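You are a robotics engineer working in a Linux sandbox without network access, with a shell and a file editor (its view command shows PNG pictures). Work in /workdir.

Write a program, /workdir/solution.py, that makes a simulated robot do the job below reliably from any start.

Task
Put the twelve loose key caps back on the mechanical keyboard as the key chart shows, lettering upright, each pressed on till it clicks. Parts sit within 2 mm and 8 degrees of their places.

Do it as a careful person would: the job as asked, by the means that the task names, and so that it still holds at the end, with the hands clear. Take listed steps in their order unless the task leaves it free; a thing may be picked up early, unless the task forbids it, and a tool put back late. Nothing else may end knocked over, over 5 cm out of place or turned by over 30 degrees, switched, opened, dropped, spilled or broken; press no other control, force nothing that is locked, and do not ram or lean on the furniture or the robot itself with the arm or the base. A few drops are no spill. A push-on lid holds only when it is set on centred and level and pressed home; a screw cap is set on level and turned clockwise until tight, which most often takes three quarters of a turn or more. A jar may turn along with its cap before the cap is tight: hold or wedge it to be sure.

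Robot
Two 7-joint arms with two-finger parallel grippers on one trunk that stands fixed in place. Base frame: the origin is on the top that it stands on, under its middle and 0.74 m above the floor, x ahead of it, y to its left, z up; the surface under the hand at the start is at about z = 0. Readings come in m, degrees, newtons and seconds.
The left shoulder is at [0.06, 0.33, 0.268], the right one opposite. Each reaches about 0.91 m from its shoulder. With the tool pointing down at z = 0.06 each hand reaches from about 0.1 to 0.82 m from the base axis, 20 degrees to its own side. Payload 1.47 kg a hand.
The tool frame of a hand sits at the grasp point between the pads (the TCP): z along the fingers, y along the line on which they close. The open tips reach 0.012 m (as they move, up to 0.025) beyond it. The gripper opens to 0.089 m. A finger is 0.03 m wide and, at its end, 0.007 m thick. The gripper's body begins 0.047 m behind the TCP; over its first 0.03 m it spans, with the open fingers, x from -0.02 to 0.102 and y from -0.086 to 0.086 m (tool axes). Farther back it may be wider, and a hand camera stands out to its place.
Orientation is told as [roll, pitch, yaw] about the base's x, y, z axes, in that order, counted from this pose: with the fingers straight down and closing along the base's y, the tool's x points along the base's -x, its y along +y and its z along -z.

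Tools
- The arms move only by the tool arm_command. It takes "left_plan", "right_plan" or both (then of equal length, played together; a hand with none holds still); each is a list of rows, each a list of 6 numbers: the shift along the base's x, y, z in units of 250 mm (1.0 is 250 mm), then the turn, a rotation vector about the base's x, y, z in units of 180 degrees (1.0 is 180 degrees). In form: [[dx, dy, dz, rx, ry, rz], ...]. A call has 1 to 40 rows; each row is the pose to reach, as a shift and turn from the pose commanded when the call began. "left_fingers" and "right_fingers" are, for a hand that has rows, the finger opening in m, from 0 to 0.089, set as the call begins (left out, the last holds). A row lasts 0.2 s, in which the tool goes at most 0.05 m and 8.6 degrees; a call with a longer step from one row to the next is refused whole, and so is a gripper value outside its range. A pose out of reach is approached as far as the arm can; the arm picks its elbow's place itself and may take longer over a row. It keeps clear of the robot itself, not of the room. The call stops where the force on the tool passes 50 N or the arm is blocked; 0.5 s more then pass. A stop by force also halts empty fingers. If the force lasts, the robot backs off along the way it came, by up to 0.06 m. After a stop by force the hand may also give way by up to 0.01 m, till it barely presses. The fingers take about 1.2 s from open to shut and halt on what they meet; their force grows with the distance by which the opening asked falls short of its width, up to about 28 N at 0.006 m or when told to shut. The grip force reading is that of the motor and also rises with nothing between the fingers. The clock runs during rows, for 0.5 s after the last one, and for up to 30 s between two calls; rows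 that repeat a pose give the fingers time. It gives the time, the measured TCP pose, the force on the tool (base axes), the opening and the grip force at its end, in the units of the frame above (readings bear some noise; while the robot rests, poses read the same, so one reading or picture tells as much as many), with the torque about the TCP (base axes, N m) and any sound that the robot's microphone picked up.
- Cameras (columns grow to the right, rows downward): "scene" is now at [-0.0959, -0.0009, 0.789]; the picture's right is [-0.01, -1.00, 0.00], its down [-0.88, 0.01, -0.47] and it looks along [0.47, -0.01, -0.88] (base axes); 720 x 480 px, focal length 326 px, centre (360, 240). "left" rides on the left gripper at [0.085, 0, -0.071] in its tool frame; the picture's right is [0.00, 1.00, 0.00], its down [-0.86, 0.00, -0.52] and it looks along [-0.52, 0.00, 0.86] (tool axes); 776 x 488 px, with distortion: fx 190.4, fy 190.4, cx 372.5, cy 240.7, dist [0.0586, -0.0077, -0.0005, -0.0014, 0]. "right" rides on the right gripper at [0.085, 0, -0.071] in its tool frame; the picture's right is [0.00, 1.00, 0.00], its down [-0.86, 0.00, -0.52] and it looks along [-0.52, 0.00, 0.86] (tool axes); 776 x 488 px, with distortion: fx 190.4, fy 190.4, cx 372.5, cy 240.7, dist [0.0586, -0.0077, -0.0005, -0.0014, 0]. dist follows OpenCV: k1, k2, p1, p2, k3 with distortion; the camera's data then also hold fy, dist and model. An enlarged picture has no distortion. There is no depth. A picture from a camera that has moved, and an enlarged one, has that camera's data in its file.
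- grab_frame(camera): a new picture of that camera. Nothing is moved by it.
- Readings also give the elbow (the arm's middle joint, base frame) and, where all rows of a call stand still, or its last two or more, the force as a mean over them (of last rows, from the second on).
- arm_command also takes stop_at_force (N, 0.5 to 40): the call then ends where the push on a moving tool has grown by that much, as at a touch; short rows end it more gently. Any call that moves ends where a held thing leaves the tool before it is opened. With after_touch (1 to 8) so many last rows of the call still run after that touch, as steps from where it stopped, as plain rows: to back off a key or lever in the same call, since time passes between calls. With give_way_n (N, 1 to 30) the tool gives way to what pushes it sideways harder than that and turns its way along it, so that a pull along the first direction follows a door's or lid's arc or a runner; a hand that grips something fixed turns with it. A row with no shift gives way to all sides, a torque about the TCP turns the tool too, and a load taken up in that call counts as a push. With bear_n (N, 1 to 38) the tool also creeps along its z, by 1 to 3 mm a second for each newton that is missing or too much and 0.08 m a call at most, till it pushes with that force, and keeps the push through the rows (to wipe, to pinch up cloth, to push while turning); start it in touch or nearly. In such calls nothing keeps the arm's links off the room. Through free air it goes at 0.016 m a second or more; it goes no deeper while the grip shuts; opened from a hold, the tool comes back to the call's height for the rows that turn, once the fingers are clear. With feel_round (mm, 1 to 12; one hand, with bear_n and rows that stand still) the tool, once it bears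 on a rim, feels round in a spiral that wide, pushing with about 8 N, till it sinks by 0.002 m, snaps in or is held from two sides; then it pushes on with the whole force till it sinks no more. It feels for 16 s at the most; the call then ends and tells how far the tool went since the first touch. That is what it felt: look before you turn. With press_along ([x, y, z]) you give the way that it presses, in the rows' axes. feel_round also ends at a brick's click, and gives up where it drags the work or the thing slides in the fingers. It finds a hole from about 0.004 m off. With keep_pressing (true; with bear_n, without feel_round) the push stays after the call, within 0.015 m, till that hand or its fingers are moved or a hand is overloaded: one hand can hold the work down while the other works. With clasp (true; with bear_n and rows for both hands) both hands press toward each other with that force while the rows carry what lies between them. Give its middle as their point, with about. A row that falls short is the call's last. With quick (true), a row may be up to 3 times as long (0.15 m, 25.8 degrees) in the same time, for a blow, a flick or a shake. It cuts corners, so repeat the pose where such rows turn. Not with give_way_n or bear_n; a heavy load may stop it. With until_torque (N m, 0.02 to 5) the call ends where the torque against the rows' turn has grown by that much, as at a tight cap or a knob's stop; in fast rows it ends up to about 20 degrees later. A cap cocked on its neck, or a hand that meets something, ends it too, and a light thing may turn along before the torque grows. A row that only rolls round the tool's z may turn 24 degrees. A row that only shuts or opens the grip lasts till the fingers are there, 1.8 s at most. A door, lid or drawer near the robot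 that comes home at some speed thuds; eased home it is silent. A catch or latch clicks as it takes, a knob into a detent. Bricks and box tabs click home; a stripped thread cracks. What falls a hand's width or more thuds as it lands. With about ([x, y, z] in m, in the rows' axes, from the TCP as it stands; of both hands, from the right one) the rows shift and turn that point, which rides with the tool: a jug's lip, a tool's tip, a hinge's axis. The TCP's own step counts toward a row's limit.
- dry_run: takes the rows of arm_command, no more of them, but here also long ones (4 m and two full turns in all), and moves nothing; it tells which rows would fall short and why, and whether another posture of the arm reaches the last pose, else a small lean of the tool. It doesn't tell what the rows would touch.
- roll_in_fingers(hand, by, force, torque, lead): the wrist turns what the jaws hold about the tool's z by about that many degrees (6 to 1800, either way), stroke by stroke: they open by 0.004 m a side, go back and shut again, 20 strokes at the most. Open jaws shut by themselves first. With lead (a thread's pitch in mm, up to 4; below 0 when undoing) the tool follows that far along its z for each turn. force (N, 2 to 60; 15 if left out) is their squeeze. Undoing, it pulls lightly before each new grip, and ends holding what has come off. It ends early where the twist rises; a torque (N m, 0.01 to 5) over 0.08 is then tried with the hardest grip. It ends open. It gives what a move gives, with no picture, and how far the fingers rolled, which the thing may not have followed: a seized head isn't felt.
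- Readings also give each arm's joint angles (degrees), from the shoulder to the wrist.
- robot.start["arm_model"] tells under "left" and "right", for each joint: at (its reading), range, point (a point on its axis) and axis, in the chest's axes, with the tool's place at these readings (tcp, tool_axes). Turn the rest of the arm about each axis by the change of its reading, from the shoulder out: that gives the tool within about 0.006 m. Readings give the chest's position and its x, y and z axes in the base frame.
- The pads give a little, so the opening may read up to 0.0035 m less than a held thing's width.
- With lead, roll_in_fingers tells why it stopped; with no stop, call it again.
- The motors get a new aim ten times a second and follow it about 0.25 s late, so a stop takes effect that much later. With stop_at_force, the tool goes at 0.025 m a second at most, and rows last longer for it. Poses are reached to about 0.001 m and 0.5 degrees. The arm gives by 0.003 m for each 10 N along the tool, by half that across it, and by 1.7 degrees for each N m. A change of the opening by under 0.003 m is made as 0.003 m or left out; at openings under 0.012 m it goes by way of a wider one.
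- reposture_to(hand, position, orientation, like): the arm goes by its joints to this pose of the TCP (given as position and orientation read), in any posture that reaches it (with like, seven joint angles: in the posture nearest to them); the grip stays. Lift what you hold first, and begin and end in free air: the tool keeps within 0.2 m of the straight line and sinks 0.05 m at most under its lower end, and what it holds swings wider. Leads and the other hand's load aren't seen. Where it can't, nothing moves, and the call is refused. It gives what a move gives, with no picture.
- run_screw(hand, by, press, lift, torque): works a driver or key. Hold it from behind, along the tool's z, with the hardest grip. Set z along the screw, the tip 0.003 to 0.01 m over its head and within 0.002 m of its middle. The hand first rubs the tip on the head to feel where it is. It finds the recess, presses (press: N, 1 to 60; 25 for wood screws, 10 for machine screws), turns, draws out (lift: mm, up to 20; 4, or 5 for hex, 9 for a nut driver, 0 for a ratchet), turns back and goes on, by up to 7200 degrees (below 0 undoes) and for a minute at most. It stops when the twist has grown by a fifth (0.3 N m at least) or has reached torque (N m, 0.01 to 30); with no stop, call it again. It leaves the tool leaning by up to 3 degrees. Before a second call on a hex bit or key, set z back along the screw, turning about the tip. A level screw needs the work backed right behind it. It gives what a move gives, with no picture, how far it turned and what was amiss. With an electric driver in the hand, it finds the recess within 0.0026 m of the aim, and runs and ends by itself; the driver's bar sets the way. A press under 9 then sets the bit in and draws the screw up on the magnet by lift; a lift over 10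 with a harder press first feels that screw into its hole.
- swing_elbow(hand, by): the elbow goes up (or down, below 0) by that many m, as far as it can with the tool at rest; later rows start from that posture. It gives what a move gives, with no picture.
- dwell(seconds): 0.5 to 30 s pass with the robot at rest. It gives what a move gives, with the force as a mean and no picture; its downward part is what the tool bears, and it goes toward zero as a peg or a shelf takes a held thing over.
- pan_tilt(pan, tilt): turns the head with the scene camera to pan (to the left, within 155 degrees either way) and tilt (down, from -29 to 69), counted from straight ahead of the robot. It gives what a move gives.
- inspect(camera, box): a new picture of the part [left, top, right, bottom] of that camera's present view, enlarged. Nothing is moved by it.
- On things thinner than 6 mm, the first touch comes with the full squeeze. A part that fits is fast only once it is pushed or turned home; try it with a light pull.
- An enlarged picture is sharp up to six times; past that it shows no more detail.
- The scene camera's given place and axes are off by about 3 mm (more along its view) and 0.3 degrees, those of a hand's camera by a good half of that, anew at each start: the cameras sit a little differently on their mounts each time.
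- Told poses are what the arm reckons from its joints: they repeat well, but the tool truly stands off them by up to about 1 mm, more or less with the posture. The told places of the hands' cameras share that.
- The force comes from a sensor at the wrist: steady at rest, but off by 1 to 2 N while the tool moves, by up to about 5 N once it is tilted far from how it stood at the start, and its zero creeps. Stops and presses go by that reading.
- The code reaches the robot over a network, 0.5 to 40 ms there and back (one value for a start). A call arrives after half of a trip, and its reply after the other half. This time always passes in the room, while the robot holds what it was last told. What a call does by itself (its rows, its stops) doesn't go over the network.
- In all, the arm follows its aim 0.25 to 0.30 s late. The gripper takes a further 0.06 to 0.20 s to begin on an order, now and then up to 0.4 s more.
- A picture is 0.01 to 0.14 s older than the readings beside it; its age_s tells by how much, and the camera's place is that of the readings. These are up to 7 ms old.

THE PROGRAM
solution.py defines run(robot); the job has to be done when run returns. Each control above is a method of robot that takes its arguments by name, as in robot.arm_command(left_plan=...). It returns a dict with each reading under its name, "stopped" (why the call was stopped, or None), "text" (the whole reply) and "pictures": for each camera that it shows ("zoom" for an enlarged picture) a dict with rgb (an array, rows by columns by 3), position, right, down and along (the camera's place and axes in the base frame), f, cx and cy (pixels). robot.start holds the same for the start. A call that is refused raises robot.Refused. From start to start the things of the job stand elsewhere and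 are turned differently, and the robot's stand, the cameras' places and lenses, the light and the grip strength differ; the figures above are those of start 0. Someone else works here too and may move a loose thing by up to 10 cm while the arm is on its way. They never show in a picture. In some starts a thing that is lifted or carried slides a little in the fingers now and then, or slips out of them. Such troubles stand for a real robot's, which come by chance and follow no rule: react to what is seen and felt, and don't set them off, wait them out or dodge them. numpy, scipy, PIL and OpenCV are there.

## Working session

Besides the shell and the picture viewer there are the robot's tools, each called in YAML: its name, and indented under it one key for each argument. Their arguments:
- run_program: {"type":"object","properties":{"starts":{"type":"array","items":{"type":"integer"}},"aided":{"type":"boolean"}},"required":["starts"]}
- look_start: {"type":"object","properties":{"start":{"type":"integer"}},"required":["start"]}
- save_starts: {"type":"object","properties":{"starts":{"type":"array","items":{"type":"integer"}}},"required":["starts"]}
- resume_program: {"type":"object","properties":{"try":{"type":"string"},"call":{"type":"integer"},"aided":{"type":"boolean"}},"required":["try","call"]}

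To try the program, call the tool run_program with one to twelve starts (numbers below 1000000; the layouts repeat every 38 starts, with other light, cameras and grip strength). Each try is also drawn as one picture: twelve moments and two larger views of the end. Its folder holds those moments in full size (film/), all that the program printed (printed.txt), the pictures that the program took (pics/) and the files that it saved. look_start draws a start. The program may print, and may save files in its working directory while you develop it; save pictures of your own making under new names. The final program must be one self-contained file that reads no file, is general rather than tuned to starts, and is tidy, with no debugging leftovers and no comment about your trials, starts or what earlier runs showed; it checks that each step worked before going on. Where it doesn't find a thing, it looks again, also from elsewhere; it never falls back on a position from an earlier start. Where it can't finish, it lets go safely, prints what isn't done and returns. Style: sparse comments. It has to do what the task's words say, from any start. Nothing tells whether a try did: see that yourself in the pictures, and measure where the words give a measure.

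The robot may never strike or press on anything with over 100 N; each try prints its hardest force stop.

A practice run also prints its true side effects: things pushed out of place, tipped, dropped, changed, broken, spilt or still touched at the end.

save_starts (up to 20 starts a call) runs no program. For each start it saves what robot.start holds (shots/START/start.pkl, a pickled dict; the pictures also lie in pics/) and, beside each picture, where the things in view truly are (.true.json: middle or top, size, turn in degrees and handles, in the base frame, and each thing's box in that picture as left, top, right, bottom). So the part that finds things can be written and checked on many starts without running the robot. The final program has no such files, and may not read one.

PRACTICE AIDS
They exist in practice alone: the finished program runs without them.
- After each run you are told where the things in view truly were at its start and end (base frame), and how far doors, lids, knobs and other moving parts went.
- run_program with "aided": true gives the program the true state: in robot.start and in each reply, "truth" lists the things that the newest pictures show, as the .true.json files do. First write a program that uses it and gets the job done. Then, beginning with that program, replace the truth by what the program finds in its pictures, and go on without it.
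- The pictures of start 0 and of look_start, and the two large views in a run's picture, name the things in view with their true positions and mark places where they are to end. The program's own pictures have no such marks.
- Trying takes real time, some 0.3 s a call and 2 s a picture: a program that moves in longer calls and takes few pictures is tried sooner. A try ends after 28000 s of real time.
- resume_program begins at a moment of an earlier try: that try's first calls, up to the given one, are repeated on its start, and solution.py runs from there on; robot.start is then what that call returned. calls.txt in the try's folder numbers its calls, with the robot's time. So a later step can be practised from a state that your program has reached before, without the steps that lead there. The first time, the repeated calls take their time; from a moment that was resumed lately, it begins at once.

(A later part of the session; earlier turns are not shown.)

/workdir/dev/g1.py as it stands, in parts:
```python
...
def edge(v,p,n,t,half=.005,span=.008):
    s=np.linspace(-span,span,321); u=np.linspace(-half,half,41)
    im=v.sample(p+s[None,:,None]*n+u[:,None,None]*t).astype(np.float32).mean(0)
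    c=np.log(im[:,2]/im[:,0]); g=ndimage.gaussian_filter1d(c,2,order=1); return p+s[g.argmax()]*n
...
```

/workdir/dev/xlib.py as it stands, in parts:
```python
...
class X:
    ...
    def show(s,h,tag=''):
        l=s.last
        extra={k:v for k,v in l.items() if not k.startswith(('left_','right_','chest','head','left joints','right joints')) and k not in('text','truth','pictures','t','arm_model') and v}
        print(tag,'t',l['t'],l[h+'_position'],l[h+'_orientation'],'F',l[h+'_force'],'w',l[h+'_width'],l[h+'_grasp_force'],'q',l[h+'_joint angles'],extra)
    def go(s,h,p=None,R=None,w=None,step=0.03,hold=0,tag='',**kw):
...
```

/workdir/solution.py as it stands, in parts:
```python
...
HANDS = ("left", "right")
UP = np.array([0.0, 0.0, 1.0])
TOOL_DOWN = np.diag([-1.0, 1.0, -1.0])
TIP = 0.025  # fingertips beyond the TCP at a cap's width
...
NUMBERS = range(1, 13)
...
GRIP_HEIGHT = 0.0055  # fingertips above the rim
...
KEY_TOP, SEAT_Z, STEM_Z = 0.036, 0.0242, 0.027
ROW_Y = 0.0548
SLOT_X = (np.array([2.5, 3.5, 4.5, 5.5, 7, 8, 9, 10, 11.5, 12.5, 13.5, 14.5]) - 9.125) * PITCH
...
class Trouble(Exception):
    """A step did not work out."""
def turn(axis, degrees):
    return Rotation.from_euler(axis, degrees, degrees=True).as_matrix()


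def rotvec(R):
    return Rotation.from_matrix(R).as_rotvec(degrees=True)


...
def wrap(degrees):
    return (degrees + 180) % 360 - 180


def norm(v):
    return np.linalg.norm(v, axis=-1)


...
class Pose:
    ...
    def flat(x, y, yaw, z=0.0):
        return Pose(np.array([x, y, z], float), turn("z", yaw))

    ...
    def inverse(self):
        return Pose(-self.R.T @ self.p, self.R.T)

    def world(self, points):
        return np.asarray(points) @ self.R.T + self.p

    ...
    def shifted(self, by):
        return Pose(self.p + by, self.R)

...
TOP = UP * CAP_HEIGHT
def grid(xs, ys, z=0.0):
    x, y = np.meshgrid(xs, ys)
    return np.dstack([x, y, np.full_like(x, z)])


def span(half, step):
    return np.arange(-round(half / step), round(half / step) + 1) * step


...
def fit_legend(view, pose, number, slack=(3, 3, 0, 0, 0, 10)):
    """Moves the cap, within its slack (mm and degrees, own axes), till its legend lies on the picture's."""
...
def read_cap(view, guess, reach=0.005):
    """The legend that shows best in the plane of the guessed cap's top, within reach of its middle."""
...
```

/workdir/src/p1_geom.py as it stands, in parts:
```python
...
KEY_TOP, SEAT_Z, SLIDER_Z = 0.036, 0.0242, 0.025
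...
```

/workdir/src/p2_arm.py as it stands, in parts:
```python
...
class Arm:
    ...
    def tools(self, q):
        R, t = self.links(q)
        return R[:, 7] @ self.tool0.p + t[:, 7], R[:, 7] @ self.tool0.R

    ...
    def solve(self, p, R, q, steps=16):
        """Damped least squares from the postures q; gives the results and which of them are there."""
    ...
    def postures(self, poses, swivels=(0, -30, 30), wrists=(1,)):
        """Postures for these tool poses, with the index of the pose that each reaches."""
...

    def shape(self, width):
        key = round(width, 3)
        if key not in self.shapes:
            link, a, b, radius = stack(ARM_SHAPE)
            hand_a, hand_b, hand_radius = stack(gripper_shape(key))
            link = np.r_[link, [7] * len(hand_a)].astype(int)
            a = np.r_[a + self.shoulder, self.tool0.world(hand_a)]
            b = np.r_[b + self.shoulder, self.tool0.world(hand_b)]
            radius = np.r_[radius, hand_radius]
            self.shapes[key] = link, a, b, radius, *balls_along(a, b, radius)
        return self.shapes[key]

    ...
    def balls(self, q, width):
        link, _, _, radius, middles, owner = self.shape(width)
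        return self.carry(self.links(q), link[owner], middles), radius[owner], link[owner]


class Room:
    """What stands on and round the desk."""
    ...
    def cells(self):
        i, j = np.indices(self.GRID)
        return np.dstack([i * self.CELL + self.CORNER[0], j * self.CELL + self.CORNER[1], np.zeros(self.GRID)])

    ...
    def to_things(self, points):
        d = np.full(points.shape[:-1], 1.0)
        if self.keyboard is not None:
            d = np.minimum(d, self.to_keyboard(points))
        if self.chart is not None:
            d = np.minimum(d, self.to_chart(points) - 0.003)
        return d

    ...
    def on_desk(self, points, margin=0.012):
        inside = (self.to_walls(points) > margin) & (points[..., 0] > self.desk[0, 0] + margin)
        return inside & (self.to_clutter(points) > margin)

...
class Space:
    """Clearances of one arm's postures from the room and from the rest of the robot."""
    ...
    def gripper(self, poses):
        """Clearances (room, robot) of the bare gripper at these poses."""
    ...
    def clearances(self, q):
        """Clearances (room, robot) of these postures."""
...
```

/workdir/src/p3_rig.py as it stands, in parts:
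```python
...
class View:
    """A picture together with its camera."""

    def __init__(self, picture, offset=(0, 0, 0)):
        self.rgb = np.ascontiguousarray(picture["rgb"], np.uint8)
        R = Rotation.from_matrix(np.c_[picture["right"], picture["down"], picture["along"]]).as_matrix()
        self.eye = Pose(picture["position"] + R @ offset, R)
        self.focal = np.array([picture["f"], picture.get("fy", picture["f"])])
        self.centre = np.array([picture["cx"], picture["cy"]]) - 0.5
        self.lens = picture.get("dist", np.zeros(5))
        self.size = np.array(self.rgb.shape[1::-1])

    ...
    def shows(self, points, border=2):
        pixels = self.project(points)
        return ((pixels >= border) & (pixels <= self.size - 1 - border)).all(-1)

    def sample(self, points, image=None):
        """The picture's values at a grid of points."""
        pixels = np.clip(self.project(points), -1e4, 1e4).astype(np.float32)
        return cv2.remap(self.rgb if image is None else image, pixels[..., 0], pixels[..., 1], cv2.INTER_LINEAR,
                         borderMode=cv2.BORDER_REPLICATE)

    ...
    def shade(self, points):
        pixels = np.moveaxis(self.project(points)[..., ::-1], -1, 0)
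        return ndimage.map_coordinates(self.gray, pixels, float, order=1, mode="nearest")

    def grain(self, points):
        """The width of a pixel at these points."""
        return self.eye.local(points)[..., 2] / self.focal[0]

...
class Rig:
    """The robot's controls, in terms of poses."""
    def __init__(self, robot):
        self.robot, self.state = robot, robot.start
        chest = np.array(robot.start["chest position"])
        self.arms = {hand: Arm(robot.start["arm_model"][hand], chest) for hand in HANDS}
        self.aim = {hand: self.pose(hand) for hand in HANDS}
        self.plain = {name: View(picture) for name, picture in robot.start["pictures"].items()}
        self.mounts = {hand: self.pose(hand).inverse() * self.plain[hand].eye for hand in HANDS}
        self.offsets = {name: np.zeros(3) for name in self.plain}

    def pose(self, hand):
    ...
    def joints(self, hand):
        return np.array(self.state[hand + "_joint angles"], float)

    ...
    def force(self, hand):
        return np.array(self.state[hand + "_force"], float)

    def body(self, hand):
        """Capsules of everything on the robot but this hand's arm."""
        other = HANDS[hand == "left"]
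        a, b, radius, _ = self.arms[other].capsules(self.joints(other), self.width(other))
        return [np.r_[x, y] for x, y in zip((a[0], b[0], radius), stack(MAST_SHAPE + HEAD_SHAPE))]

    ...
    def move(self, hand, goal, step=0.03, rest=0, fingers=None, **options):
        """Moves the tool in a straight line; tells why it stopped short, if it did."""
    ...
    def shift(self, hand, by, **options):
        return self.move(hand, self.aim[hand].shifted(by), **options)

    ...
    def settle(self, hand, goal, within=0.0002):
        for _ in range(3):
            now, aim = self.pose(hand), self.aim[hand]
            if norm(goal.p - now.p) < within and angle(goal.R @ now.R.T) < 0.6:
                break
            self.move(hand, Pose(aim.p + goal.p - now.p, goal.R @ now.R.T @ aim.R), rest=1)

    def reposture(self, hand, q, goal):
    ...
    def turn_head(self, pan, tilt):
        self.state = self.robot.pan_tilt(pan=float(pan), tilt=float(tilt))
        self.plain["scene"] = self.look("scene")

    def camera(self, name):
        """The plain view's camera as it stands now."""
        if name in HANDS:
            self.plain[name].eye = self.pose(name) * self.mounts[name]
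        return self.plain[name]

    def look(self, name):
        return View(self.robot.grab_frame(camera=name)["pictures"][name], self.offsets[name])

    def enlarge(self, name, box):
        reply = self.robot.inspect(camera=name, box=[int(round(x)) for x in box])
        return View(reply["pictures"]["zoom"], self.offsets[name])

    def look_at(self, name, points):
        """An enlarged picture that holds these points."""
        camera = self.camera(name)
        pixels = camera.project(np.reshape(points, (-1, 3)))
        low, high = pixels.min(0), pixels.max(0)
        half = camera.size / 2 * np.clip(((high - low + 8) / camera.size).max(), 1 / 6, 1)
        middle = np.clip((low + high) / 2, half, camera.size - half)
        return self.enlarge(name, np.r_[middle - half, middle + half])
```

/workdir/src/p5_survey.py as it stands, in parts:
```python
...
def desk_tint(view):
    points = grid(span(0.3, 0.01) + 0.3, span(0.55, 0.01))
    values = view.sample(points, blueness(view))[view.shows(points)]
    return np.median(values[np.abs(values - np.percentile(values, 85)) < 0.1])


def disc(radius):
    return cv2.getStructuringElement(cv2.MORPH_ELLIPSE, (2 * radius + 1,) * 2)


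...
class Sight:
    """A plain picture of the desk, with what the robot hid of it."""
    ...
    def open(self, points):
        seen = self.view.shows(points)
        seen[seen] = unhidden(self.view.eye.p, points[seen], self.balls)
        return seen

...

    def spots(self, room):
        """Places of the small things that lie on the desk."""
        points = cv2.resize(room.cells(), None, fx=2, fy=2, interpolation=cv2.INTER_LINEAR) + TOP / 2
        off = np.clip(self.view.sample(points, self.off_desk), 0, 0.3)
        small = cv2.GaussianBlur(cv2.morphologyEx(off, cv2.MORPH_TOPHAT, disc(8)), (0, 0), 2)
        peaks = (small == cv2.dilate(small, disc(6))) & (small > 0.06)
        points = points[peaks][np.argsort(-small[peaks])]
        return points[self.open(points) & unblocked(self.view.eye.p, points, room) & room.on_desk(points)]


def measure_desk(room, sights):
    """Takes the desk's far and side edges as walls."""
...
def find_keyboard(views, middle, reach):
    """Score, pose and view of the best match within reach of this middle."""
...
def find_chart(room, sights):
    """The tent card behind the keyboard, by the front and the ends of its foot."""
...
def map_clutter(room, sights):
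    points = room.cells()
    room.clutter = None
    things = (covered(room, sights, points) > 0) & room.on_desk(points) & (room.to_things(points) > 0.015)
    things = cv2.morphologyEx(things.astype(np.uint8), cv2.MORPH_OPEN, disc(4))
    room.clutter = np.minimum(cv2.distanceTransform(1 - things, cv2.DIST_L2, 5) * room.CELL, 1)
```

```bash
cd /workdir; python3 - <<'EOF'
p='/workdir/src/p3_rig.py'; s=open(p).read()
s=s.replace("def __init__(self, picture, offset=(0, 0, 0)):","def __init__(self, picture):")
s=s.replace('self.eye = Pose(picture["position"] + R @ offset, R)','self.eye = Pose(np.array(picture["position"], float), R)')
s=s.replace("""        self.offsets = {name: np.zeros(3) for name in self.plain}
""","")
a=s.index("    def look(self, name):"); b=s.index("    def look_at")
s=s[:a]+'''    def placed(self, name, view):
        if name in HANDS:
            view.eye.p = self.pose(name).world(self.mounts[name].p)
        return view

    def look(self, name):
        return self.placed(name, View(self.robot.grab_frame(camera=name)["pictures"][name]))

'''+s[b:]
s=s.replace("        return self.enlarge(name, np.r_[middle - half, middle + half])\n",
"""        box = np.rint(np.r_[middle - half, middle + half]).astype(int).tolist()
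        return self.placed(name, View(self.robot.inspect(camera=name, box=box)["pictures"]["zoom"]))
""")
open(p,'w').write(s)
p='/workdir/src/p2_arm.py'; s=open(p).read()
s=s.replace("""    def shape(self, width):""","""    def legs(self, start, goal):
        \"\"\"Splits a joint move until the tool keeps near a straight line in each part.\"\"\"
        path = self.tools(np.linspace(start, goal, 11))[0]
        sag = min(path[0, 2], path[-1, 2]) - path[:, 2].min()
        if norm(path - np.linspace(path[0], path[-1], 11)).max() < 0.12 and sag < 0.03:
            return [goal]
        return self.legs(start, (start + goal) / 2) + self.legs((start + goal) / 2, goal)

    def shape(self, width):""")
open(p,'w').write(s)
EOF
cat > src/p6_close.py <<'EOF'


# ---------------------------------------------------------------- close looks with a hand's camera

# Outline of a finger in mm, y from its pad: end, end, outward.
FINGER_EDGES = [
    ((14.4, 3, 24.4), (14.4, 6.6, 24.4), (0, 0, 1.5)),
    ((14.4, 7.5, 22.6), (14.4, 7.5, 7.6), (0, 1, 0)),
    ((14.4, 8.2, 5.8), (14.4, 10.4, 5.8), (0, 0, 1.5)),
    ((14.4, 11.5, 3.6), (14.4, 11.5, -3.4), (0, 1, 0)),
    ((10.4, 0, 24.1), (-7.6, 0, 24.1), (0, -1, 0)),
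]


def finger_outline(width):
    """Points on both fingers' edges and their outward directions, in the tool's axes."""
    points = np.concatenate([np.linspace(a, b, 8) for a, b, _ in FINGER_EDGES]) / 1000 + [0, width / 2, 0]
    outward = np.repeat([edge[2] for edge in FINGER_EDGES], 8, 0)
    return np.r_[points, points * [1, -1, 1]], np.r_[outward, outward * [1, -1, 1]]


def camera_error(view, tool, width):
    """How far the camera stands from its supposed place, by the fingers, and the share of their outline seen."""
    points, outward = finger_outline(width)
    points, outward, error = tool.world(points), outward @ tool.R.T, np.zeros(3)
    for reach, step, gap, gain in ((0.008, 0.0008, 0.0007, 3), (0.001, 0.0002, 0.0002, 0.3),
                                   (0.0002, 0.00005, 0.00012, 0.3)):
        errors = error + np.array(list(itertools.product(span(reach, step), repeat=3)))
        seen = points - errors[:, None]
        dark = view.shade(points - error - 0.001 * outward).mean() + 10
        contrast = (view.shade(seen + gap * outward) - view.shade(seen - gap * outward)) / dark
        best = np.tanh(gain * contrast).sum(1).argmax()
        error = errors[best]
    return error, (contrast[best] > 0.08).mean()


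def slot_pose(keyboard, number):
    return keyboard * Pose.flat(SLOT_X[number - 1], ROW_Y, 0, SEAT_Z)


def find_stems(view, keyboard):
    """Middles of the red switch stems that show along the F row, in the keyboard's axes."""
    cell = float(np.clip(view.grain(keyboard.world([0, ROW_Y, SLIDER_Z])), 0.0002, 0.0003))
    local = grid(span(0.17, cell), span(0.025, cell) + ROW_Y, SLIDER_Z)
    points = keyboard.world(local)
    rgb = cv2.GaussianBlur(view.sample(points).astype(np.float32), (0, 0), 1)
    shown = view.shows(points)
    red = (rgb[..., 0] - np.maximum(rgb[..., 1], rgb[..., 2]) > 0.25 * rgb[..., 0] + 4) & shown
    red = cv2.morphologyEx(red.astype(np.uint8), cv2.MORPH_CLOSE, disc(round(0.001 / cell)))
    labels, count = ndimage.label(ndimage.binary_fill_holes(red))
    cut = set(labels[cv2.erode(shown.astype(np.uint8), disc(1), borderValue=0) == 0])
    stems = []
    for label, box in enumerate(ndimage.find_objects(labels), 1):
        blob = local[box][labels[box] == label]
        if label not in cut and 28e-6 < len(blob) * cell ** 2 < 75e-6 and 0.006 < np.ptp(blob[:, 0]) < 0.011:
            stems.append(blob.mean(0))
    return np.reshape(stems, (-1, 3))


def fit_row(view, keyboard, empty):
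    """The keyboard's pose by the stems in view, and the numbers of their slots; None if they don't fit."""
    stems = find_stems(view, keyboard)
    rays = keyboard.world(stems) - view.eye.p
    steep = norm(rays[:, :2]) < -0.85 * rays[:, 2]
    stems, rays = stems[steep], rays[steep]
    numbers = np.abs(stems[:, :1] - SLOT_X).argmin(1) + 1
    slots = np.c_[SLOT_X[numbers - 1], np.tile([ROW_Y, SLIDER_Z], (len(numbers), 1))]
    if not len(stems) or not set(numbers) <= set(empty) or norm(stems - slots).max() > 0.008:
        return None
    pivot = Pose(slots.mean(0) * [1, 1, 0], np.eye(3))

    def moved(x):
        return keyboard * pivot * Pose.flat(x[0] * 0.005, x[1] * 0.005, x[3] * 0.5, x[2] * 0.001) * pivot.inverse()

    def misfit(x):
        to_slots = moved(x).world(slots) - view.eye.p
        return np.r_[(to_slots - rays * to_slots[:, 2:] / rays[:, 2:])[:, :2].ravel() / 0.00015, x]

    fit = least_squares(misfit, np.zeros(4))
    return (moved(fit.x), set(numbers)) if np.abs(fit.fun[:-4]).max() < 6 else None
EOF
cat > src/p7_plan.py <<'EOF'


# ---------------------------------------------------------------- planning

OPEN, RELEASE, HOLD = 0.03, 0.024, 0.016
STAND_OFF = 0.04
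PARK = np.array([0, -20, 0, 75, 0, 125, 0.0])
EFFORT = np.array([1.2, 1.2, 1, 1, 0.8, 0.8, 0.35])  # cost of a degree in each joint


@dataclass(eq=False)
class Cap:
    pose: Pose
    number: int = None
    score: float = 0.0
    failures: int = 0


@dataclass(frozen=True)
class Grip:
    """How the tool stands on a cap: turned to a side, leaning about the closing line, off square by a skew."""
    side: float
    lean: float = 0
    skew: float = 0

    def tool(self, skewed=True):
        R = turn("z", self.side + self.skew * skewed) @ TOOL_DOWN @ turn("y", self.lean)
        if not self.lean:
            return Pose(UP * (GRIP_HEIGHT + TIP), R)
        corner = np.array([-0.015 * np.sign(R[2, 0]), 0, TIP])
        outward = R @ (corner * [1, 0, 0]) * [1, 1, 0]
        along, low = (np.interp(abs(self.lean), [10, 25, 45], values) for values in ([0.014, 0.008, 0.004],
                                                                                    [0.003, 0.002, 0.002]))
        return Pose(outward / norm(outward) * along + UP * low - R @ corner, R)

    @property
    def opening(self):
        return OPEN + 0.004 * (self.skew != 0)

    @property
    def cost(self):
        return 3 * abs(self.lean) + 4 * abs(self.skew)


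SQUARE = [Grip(0), Grip(180)]
LEANS = (-12, 12, 24, 34, 44, 54, 64)
OTHER_GRIPS = [
    [Grip(side) for side in (0, 90, 180, 270)],
    [Grip(side, lean, skew) for side in (0, 90, 180, 270) for lean in (0,) + LEANS for skew in (0, -15, 15, -30, 30)],
]


@dataclass(eq=False)
class Visit:
    """A way to bring a hand to one of several poses: by a posture that stands off it."""
    hand: str
    index: int
    above: Pose
    q: np.ndarray
    cost: float
    clearance: float


def effort(a, b):
    return norm((a - b) * EFFORT)


def standing_off(pose):
    return pose.shifted(-STAND_OFF * pose.R[:, 2])


def visits(hand, space, poses, aboves, thorough=False):
    """The clear postures for going to these poses in a straight line from those above them."""
    arm = space.arm
    room, robot = space.gripper(poses)
    open_ones = np.flatnonzero((room > 0.001) & (robot > SELF_MARGIN))
    if not len(open_ones):
        return []
    seeds = dict(swivels=(0, -25, 25, -55, 55), wrists=(1, -1)) if thorough else {}
    q, index = arm.postures([poses[i] for i in open_ones], **seeds)
    index = open_ones[index]
    if not len(q):
        return []
    high, there = arm.solve(np.array([aboves[i].p for i in index]), np.array([aboves[i].R for i in index]), q, 8)
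    travel = np.minimum(np.minimum(q, high) - arm.low, arm.high - np.maximum(q, high)).min(1)
    room, robot = np.minimum(space.clearances(q), space.clearances(high))
    cost = (6000 * np.maximum(0.045 - robot, 0) + 4000 * np.maximum(0.012 - room, 0) + 8 * np.maximum(15 - travel, 0)
            + 10 * np.maximum(np.abs(q - high).max(1) - 15, 0) + 3 * np.maximum(20 - np.abs(q[:, 5]), 0))
    good = there & (room > 0.001) & (robot > SELF_MARGIN) & (travel > 3)
    return [Visit(hand, index[i], aboves[index[i]], high[i], cost[i], robot[i]) for i in np.flatnonzero(good)]


SELF_MARGIN = 0.012
EOF
cat > src/p8_job.py <<'EOF'


# ---------------------------------------------------------------- the job

def note(*words):
    print(*[np.round(w, 4) if isinstance(w, (float, np.ndarray)) else w for w in words])


class Job:
    def __init__(self, robot):
        self.rig, self.room = Rig(robot), Room()
        self.caps, self.seated = [], set()
        self.tints, self.calibration = {}, dict.fromkeys(HANDS, 0.0)
        self.rows = {}  # the keyboard's pose as each hand last saw it
        self.parked = set()
        self.held = None  # the held cap and its pose in the tool's axes

    # -- moving about

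    def space(self, hand, width=None, but=None, laden=False):
        caps = [cap.pose.world(TOP / 2) for cap in self.caps if cap is not but]
        return Space(self.rig.arms[hand], self.room, width or self.rig.width(hand), self.rig.body(hand), caps, laden)

    def check(self, stopped):
        if stopped:
            raise Trouble(f"stopped: {stopped}")

    def travel(self, hand, q, goal=None):
        rig, arm = self.rig, self.rig.arms[hand]
        self.parked.discard(hand)
        route = self.space(hand, laden=self.held is not None).route(rig.joints(hand), q)
        if route is None:
            raise Trouble(f"no clear way for the {hand} arm")
        legs = [leg for a, b in zip([rig.joints(hand)] + route, route) for leg in arm.legs(a, b)]
        for leg in legs:
            self.check(rig.reposture(hand, leg, goal if goal and leg is legs[-1] else arm.tool(leg)))
        note("  travel", hand, len(route), len(legs), "off", np.abs(rig.joints(hand) - q).max().round(1), "t", rig.state["t"])

    def park(self, hand):
        if hand not in self.parked:
            self.travel(hand, PARK * self.rig.arms[hand].sign)
            self.parked.add(hand)

    def approach(self, visit):
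        self.travel(visit.hand, visit.q, visit.above)

    # -- looking round

    def sight(self, name):
        view = self.rig.look(name)
        if name not in self.tints:
            self.tints[name] = desk_tint(view)
        return Sight(view, self.tints[name], self.rig.balls())

    def calibrate(self, hand):
        rig = self.rig
        if self.calibration[hand] < 0.95:
            tool, width = rig.pose(hand), rig.width(hand)
            error, share = camera_error(rig.look_at(hand, tool.world(finger_outline(width)[0])), tool, width)
            if share > max(self.calibration[hand], 0.6):
                rig.mounts[hand].p += error @ tool.R
                self.calibration[hand] = share
            note("  mount", hand, rig.mounts[hand].p * 1000, share)

    def begin(self):
        rig = self.rig
        rig.turn_head(0, 62)
        measure_desk(self.room, [self.sight("scene")])
        for hand in HANDS:
            self.check(rig.shift(hand, UP * max(0.36 - rig.pose(hand).p[2], 0), rest=4, fingers=OPEN))
        for hand in HANDS:
            self.park(hand)
            self.calibrate(hand)

    def survey(self):
        room = self.room
        for hand in HANDS:
            self.park(hand)
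        sights = {name: self.sight(name) for name in ("scene",) + HANDS}
        everywhere = list(sights.values())
        measure_desk(room, everywhere)
        score, room.keyboard, _ = find_keyboard([sight.view for sight in everywhere], [0.3, 0], 0.8)
        if score < 0.65:
            raise Trouble("the keyboard is not in view")
        self.rows = dict.fromkeys(HANDS, room.keyboard)
        chart = find_chart(room, everywhere)
        map_clutter(room, everywhere)
        self.caps = []
        self.read_spots(sights)
        note("survey", score, room.keyboard.p, room.keyboard.yaw, chart, sorted((c.number or 0, round(float(c.score), 2)) for c in self.caps))

    def read_spots(self, sights):
        """Adds the caps that these sights show, reading each in an enlarged picture."""
        spots = {name: sight.spots(self.room) for name, sight in sights.items()}
        fresh = []
        for point in np.concatenate(list(spots.values())):
            near = grid(span(0.006, 0.003), span(0.006, 0.003)) + point
            known = any(norm(cap.pose.p[:2] - point[:2]) < 0.016 for cap in self.caps + fresh)
            if not known and not any(sight.bare(near) for sight in sights.values()):
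                fresh.append(Cap(Pose.flat(*point[:2], 0)))
        self.caps += fresh
        for name, sight in sights.items():
            views = []
            for cap in fresh:
                middle = cap.pose.world(TOP)
                if cap.score > 0.93 or not len(spots[name]) or norm(spots[name] - middle).min() > 0.016:
                    continue
                if sight.view.grain(middle) > 0.0052:
                    continue
                around = grid(span(0.016, 0.016), span(0.016, 0.016)) + middle
                views = [view for view in views if view.shows(around).all()] + views
                if not views or not views[0].shows(around).all():
                    views.insert(0, self.rig.look_at(name, around))
                self.take_reading(cap, read_cap(views[0], Pose.flat(*middle[:2], 0), 0.008))

    def take_reading(self, cap, reading):
        if reading and reading.score + min(reading.lead, 0.04) > cap.score:
            cap.pose, cap.number, cap.score = reading.pose, reading.number, reading.score + min(reading.lead, 0.04)

    # -- choosing what to do

    def picks(self, hand, cap, grips, thorough=False):
        poses = [cap.pose * grip.tool() for grip in grips]
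        space = self.space(hand, max(grip.opening for grip in grips), but=cap)
        return visits(hand, space, poses, [standing_off(pose) for pose in poses], thorough)

    def seats(self, hand, number, holds, thorough=False):
        """Visits to a cap's slot for these poses of the tool in the cap's axes."""
        poses = [slot_pose(self.rows[hand], number) * hold for hold in holds]
        return visits(hand, self.space(hand, RELEASE), [pose.shifted(UP * 0.012) for pose in poses],
                      [pose.shifted(UP * STAND_OFF) for pose in poses], thorough)

    def direct_plans(self, hand, cap, start):
        """(cost, grip, visit) for taking this cap straight to its slot."""
        picks = self.picks(hand, cap, SQUARE)
        seats = self.seats(hand, cap.number, [grip.tool() for grip in SQUARE]) if picks else []
        return [(pick.cost + seat.cost + effort(pick.q, seat.q) + 0.5 * effort(start, pick.q), SQUARE[pick.index], pick)
                for pick in picks for seat in seats if pick.index == seat.index]

    def choose(self):
        """The next cap, its grip and the visit that picks it up."""
        rig = self.rig
        caps = [cap for cap in self.caps if cap.number and cap.number not in self.seated and cap.failures < 6]
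        if not caps:
            return None
        fewest = min(cap.failures for cap in caps)
        caps = [cap for cap in caps if cap.failures == fewest]
        plans = [(cost + 120 * (hand in self.parked), cap, grip, visit) for cap in caps for hand in HANDS
                 for cost, grip, visit in self.direct_plans(hand, cap, rig.joints(hand))]
        if plans and min(plan[0] for plan in plans) < 700:
            return min(plans, key=lambda plan: plan[0])[1:]
        cap = caps[0]
        for thorough, grips in enumerate(OTHER_GRIPS):
            plans = [(visit.cost + grips[visit.index].cost + 0.3 * effort(rig.joints(hand), visit.q), cap,
                      grips[visit.index], visit) for hand in HANDS for visit in self.picks(hand, cap, grips, thorough)]
            if plans and (thorough or min(plan[0] for plan in plans) < 200):
                return min(plans, key=lambda plan: plan[0])[1:]
        cap.failures += 1
        raise Trouble(f"no hand reaches F{cap.number}")

    # -- handling a cap

    def examine(self, hand, cap):
        """Reads the cap from just above it; false if it is not the one that was expected."""
        view = self.rig.look_at(hand, cap.pose.world(TOP))
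        reading = read_cap(view, cap.pose, 0.009)
        note("  examine", reading and (reading.number, round(reading.score, 3), round(reading.lead, 3),
             ((reading.pose.p - cap.pose.p) * 1000).round(1), round(wrap(reading.pose.yaw - cap.pose.yaw), 1)))
        if reading is None or reading.score < 0.88 or reading.lead < 0.02:
            self.caps.remove(cap)
            self.read_spots({hand: self.sight(hand)})
            return False
        expected = reading.number == cap.number and abs(wrap(reading.pose.yaw - cap.pose.yaw)) < 10
        cap.pose, cap.number, cap.score = reading.pose, reading.number, 1.0
        return expected

    def pick(self, cap, grip, visit):
        rig, hand = self.rig, visit.hand
        self.park(HANDS[hand == "left"])
        if abs(rig.width(hand) - grip.opening) > 0.002:
            rig.grip(hand, grip.opening)
        self.approach(visit)
        self.calibrate(hand)
        if not self.examine(hand, cap):
            return False
        at = cap.pose * grip.tool()
        near = at.shifted(-0.012 * at.R[:, 2])
        self.check(rig.move(hand, near, step=0.012))
        rig.settle(hand, near, 0.0005)
        self.check(rig.shift(hand, at.p - near.p, step=0.004, stop_at_force=6))
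        rig.grip(hand, 0)
        self.caps.remove(cap)
        self.held = cap, grip.tool(skewed=False).inverse()
        note("  gripped", rig.width(hand), rig.state[hand + "_grasp_force"], (rig.pose(hand).p - at.p) * 1000, rig.force(hand))
        if not 0.012 < rig.width(hand) < 0.0195:
            raise Trouble(f"F{cap.number} is not between the fingers")
        self.check(rig.move(hand, at.shifted(UP * 0.01), step=0.005))
        self.check(rig.move(hand, standing_off(at).shifted(UP * 0.01), step=0.015))
        return True

    def look_in_hand(self, hand):
        """Updates how the held cap sits in the fingers; false if its legend doesn't show."""
        cap, hold = self.held
        tool = self.rig.pose(hand)
        guess = tool * hold
        view = self.rig.look_at(hand, guess.world(TOP))
        reading = read_cap(view, guess, 0.007)
        if reading:
            reading = fit_legend(view, reading.pose, reading.number, (3, 3, 0.6, 2, 2, 2))
            note("  in hand", reading.number, round(reading.score, 3), "p", tool.local(reading.pose.p) * 1000,
                 "r", rotvec(tool.R.T @ reading.pose.R @ hold.R.T).round(1), "w", self.rig.width(hand))
        if reading is None or reading.score < 0.85 or reading.number != cap.number:
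            return False
        self.held = cap, tool.inverse() * reading.pose
        return True

    def look_at_row(self, hand, number):
        rig = self.rig
        stem = slot_pose(self.rows[hand], number).p
        below = np.r_[rig.camera(hand).eye.p[:2], SLIDER_Z]
        view = rig.look_at(hand, [stem + 0.2 * (stem - below), below + 0.3 * (below - stem)])
        fit = fit_row(view, self.rows[hand], set(NUMBERS) - self.seated)
        if fit is None or number not in fit[1]:
            raise Trouble(f"the stem for F{number} is not in view")
        note("  row", sorted(map(int, fit[1])), (slot_pose(fit[0], number).p - stem) * 1000, fit[0].p[2] * 1000, fit[0].yaw)
        self.rows[hand] = fit[0]

    def carry(self, hand):
        """Takes the held cap to its slot, or to where it can be gripped better."""
        rig = self.rig
        cap, hold = self.held
        square = abs(hold.R[1, 1]) > 0.9 and hold.R[2, 2] < -0.99
        seats = self.seats(hand, cap.number, [hold.inverse()]) if square else []
        if not seats:
            return self.put_down(hand)
        self.approach(min(seats, key=lambda seat: seat.cost + effort(rig.joints(hand), seat.q)))
        self.look_at_row(hand, cap.number)
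        if not self.look_in_hand(hand):
            return self.put_down(hand)
        self.seat(hand)

    def seat(self, hand):
        rig = self.rig
        cap, hold = self.held
        home = slot_pose(self.rows[hand], cap.number) * hold.inverse()
        self.check(rig.move(hand, home.shifted(UP * 0.016), step=0.012))
        rig.settle(hand, home.shifted(UP * 0.016), 0.0005)
        self.check(rig.shift(hand, -UP * 0.008, step=0.004))
        rig.settle(hand, home.shifted(UP * 0.008))
        zero = rig.force(hand)
        trace, clicked = [], False
        for depth in (0.0035, 0.0015, 0.0015) + (0.0015,) * 10:
            self.check(rig.shift(hand, -UP * depth, step=0.001, rest=1))
            push, height = (rig.force(hand) - zero)[2], (rig.pose(hand).p - home.p)[2]
            trace.append(f"{height * 1000:.1f}:{push:.1f}")
            clicked = "snap" in str(rig.state.get("heard"))
            if clicked or push > 36:
                break
        note("  seat", clicked, " ".join(trace), "xy", (home.local(rig.pose(hand).p) * 1000)[:2], "F", rig.force(hand) - zero,
             "nb", [n for n in (cap.number - 1, cap.number + 1) if n in self.seated and (n - 1) // 4 == (cap.number - 1) // 4], rig.width(hand))
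        rig.move(hand, rig.pose(hand), step=0.003)
        rig.grip(hand, RELEASE)
        self.held = None
        self.check(rig.move(hand, home.shifted(UP * STAND_OFF), step=0.01))
        self.seated.add(cap.number)

    def put_down(self, hand):
        rig = self.rig
        cap, hold = self.held
        visit, pose = self.resting_place(hand, cap, hold)
        self.approach(visit)
        at = pose * hold.inverse()
        self.check(rig.move(hand, at.shifted(UP * 0.008), step=0.012))
        rig.move(hand, at.shifted(-UP * 0.001), step=0.001, stop_at_force=3)
        note("  put down", pose.p, pose.yaw, (rig.pose(hand).p - at.p) * 1000, rig.state["stopped"])
        rig.grip(hand, OPEN)
        cap.pose, self.held = pose, None
        self.caps.append(cap)
        self.check(rig.move(hand, standing_off(at).shifted(UP * 0.005), step=0.01))

    def resting_place(self, hand, cap, hold):
        """A free place on the desk from which the held cap can go straight to its slot."""
        rig, room = self.rig, self.room
        points = room.cells()[::6, ::6].reshape(-1, 3)
        others = [other.pose.p for other in self.caps]
        free = room.on_desk(points, 0.08) & (room.to_things(points) > 0.05) & (norm(points) > 0.15)
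        free &= np.all([norm(points - other) > 0.05 for other in others], 0)
        free &= np.all([norm(points - arm.shoulder * [1, 1, 0]) > 0.2 for arm in rig.arms.values()], 0)
        points = points[free]
        slot = slot_pose(room.keyboard, cap.number).p
        points = points[np.argsort(norm(points - rig.pose(hand).p) + 0.7 * norm(points - slot))]
        holds = [grip.tool() for grip in SQUARE]
        seats = {taker: self.seats(taker, cap.number, holds) for taker in HANDS}
        for batch in np.array_split(points[:160], 20):
            places = [Pose.flat(*point[:2], yaw) for point in batch[::2] for yaw in range(0, 360, 30)]
            poses = [place * hold.inverse() for place in places]
            puts = visits(hand, self.space(hand, OPEN), poses, [standing_off(pose) for pose in poses], hold.R[2, 2] > -0.9)
            onward = np.full(len(places), np.inf)
            for taker in HANDS:
                poses = [place * square for place in places for square in holds]
                for pick in visits(taker, self.space(taker, OPEN), poses, [standing_off(pose) for pose in poses]):
                    for seat in seats[taker]:
                        if seat.index == pick.index % 2:
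                            cost = pick.cost + seat.cost + 0.5 * effort(pick.q, seat.q) + 100 * (taker != hand)
                            onward[pick.index // 2] = min(onward[pick.index // 2], cost)
            costs = [put.cost + effort(rig.joints(hand), put.q) + onward[put.index] for put in puts]
            if costs and np.isfinite(min(costs)):
                put = puts[np.argmin(costs)]
                return put, places[put.index]
        raise Trouble("no free place to put a cap down")

    def run(self):
        self.begin()
        self.survey()
        for _ in range(40):
            plan = self.choose()
            if plan is None:
                break
            cap, grip, visit = plan
            note(f"F{cap.number}", cap.pose.p, round(cap.pose.yaw), grip, visit.hand, visit.q.round(), round(visit.cost), visit.clearance)
            if self.pick(cap, grip, visit):
                self.carry(visit.hand)
        for hand in HANDS:
            self.park(hand)
        note("seated", len(self.seated))


def run(robot):
    Job(robot).run()
EOF
python3 - <<'EOF'
p='/workdir/src/p5_survey.py'; s=open(p).read()
s=s.replace('''    def spots(self, room):''','''    def bare(self, points):
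        """Whether nothing but the desk shows at all these points."""
        return bool(self.view.shows(points).all() and (self.view.sample(points, self.off_desk) < 0.07).all())

    def spots(self, room):''')
open(p,'w').write(s)
EOF
cat > build.sh <<'EOF'
cd /workdir; cat src/p?_*.py > solution.py; python3 -c "import ast;ast.parse(open('solution.py').read())"; wc -l solution.py
EOF
sh build.sh
```

```text
1372 solution.py
```

run_program:
  starts: [37]
  aided: true

```text
start 37: the program ran to its end; ended at 906 s after 752 calls; force stops 0; side effects: none; picture: runs/015_start37/film.png
truly, at the start (base frame, m): key cap middle [0.28, 0.0, 0.006], turned 3.0 degrees; key cap middle [0.205, -0.046, 0.006], turned -111.0 degrees; key cap middle [0.395, -0.522, 0.006], turned 29.0 degrees; key cap middle [0.1, -0.648, 0.006], turned -26.0 degrees; key cap middle [0.207, -0.662, 0.006], turned -65.0 degrees; key cap middle [0.329, -0.051, 0.006], turned -124.0 degrees; key cap middle [0.277, -0.524, 0.006], turned -72.0 degrees; key cap middle [0.109, -0.18, 0.006], turned 114.0 degrees; key cap middle [0.074, -0.076, 0.006], turned 132.0 degrees; key cap middle [0.232, -0.086, 0.006], turned -168.0 degrees; key cap middle [0.351, -0.704, 0.006], turned 121.0 degrees; key cap middle [0.272, -0.679, 0.006], turned -24.0 degrees; key chart middle [0.54, -0.261, 0.089], turned -71.0 degrees; mechanical keyboard middle [0.28, -0.3, 0.018], turned -90.0 degrees
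truly, at the end (base frame, m): key cap middle [0.26, -0.04, 0.006], turned -60.0 degrees; key cap middle [0.205, -0.046, 0.006], turned -111.0 degrees; key cap middle [0.395, -0.522, 0.006], turned 29.0 degrees; key cap middle [0.1, -0.648, 0.006], turned -26.0 degrees; key cap middle [0.207, -0.662, 0.006], turned -65.0 degrees; key cap middle [0.329, -0.051, 0.006], turned -124.0 degrees; key cap middle [0.277, -0.524, 0.006], turned -72.0 degrees; key cap middle [0.109, -0.18, 0.006], turned 114.0 degrees; key cap middle [0.074, -0.076, 0.006], turned 132.0 degrees; key cap middle [0.232, -0.086, 0.006], turned -168.0 degrees; key cap middle [0.351, -0.704, 0.006], turned 121.0 degrees; key cap middle [0.272, -0.679, 0.006], turned -24.0 degrees
.1422 -0.1   ] [-0.2  0.3 -0.1]
  travel right 2 2 off 0.4 t 820.4
  row [1, 2, 3, 4, 5] [ 0.1446 -0.1855  0.1199] -0.8929 -89.9225
  in hand 1 0.791 p [ 0.3869  0.5669 30.5074] r [-1.3  0.3 -0.4] w 0.0159
  travel right 2 2 off 1.0 t 824.0
  put down [ 0.26 -0.04  0.  ] -60.0 [-0.2 -0.4 -0.1] stopped in row 9 (right hand): the force on the tool changed by as much as was asked; the commanded pose now lies on the row's line, as far along as the tool got
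F1 [ 0.26 -0.04  0.  ] -60 Grip(side=180, lean=0, skew=0) right [ 24.  -6.  32. 152.   6.  33. 111.] 0 0.101
  travel right 1 1 off 1.3 t 832.0
  examine (1, np.float64(0.981), np.float64(0.222), array([-0.3, -1. , -0. ]), np.float64(-0.3))
  gripped 0.0155 22.9 [-0.3109  0.0847  0.2   ] [-0.3  0.4  0. ]
  travel right 2 2 off 0.3 t 844.7
  row [1, 2, 3, 4, 5] [ 0.0279 -0.091  -0.1516] -1.0445 -89.9601
  in hand 1 0.819 p [ 0.6358  0.4264 30.4012] r [-1.2  0.9 -0.3] w 0.0155
  travel right 2 2 off 1.6 t 848.9
  put down [ 0.26 -0.04  0.  ] -60.0 [ 0.5 -0.2  0.3] stopped in row 9 (right hand): the force on the tool changed by as much as was asked; the commanded pose now lies on the row's line, as far along as the tool got
F1 [ 0.26 -0.04  0.  ] -60 Grip(side=180, lean=0, skew=0) right [ 24.  -6.  32. 152.   6.  33. 111.] 0 0.101
  travel right 1 1 off 1.8 t 857.8
  examine (1, np.float64(0.981), 0.1, array([ 0.6, -1.4,  0. ]), np.float64(0.2))
  gripped 0.0159 23.2 [-0.227  -0.7868 -0.1   ] [-0.1  0.5 -0.1]
  travel right 2 2 off 0.2 t 867.3
  row [1, 2, 3, 4, 5] [-0.1538 -0.0037  0.0499] -0.9946 -89.914
  in hand 1 0.766 p [-1.5132  0.4749 30.5188] r [-0.7  0.3 -0.3] w 0.0159
  travel right 2 2 off 0.9 t 870.7
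  put down [ 0.26 -0.04  0.  ] -60.0 [ 0.1 -0.2 -0.5] None
F1 [ 0.26 -0.04  0.  ] -60 Grip(side=180, lean=0, skew=0) right [ 24.  -6.  32. 152.   6.  33. 111.] 0 0.101
  travel right 1 1 off 1.2 t 879.3
  examine (1, np.float64(0.983), 0.1, array([-0.9,  0.4,  0. ]), np.float64(0.1))
  gripped 0.0155 23.3 [0.1094 0.503  0.    ] [0.2 0.6 0.1]
  travel right 2 2 off 0.2 t 890.8
  row [1, 2, 3, 4, 5] [ 0.3385 -0.0962  0.0969] -0.8978 -89.9461
  in hand 1 0.765 p [ 0.1175  0.5343 30.9034] r [-0.9  0.5 -0.5] w 0.0155
  travel right 2 2 off 0.7 t 894.2
  put down [ 0.26 -0.04  0.  ] -60.0 [-0.2 -0.2  1.8] stopped in row 9 (right hand): the force on the tool changed by as much as was asked; the commanded pose now lies on the row's line, as far along as the tool got
  travel right 1 2 off 2.6 t 905.6
seated 0
```

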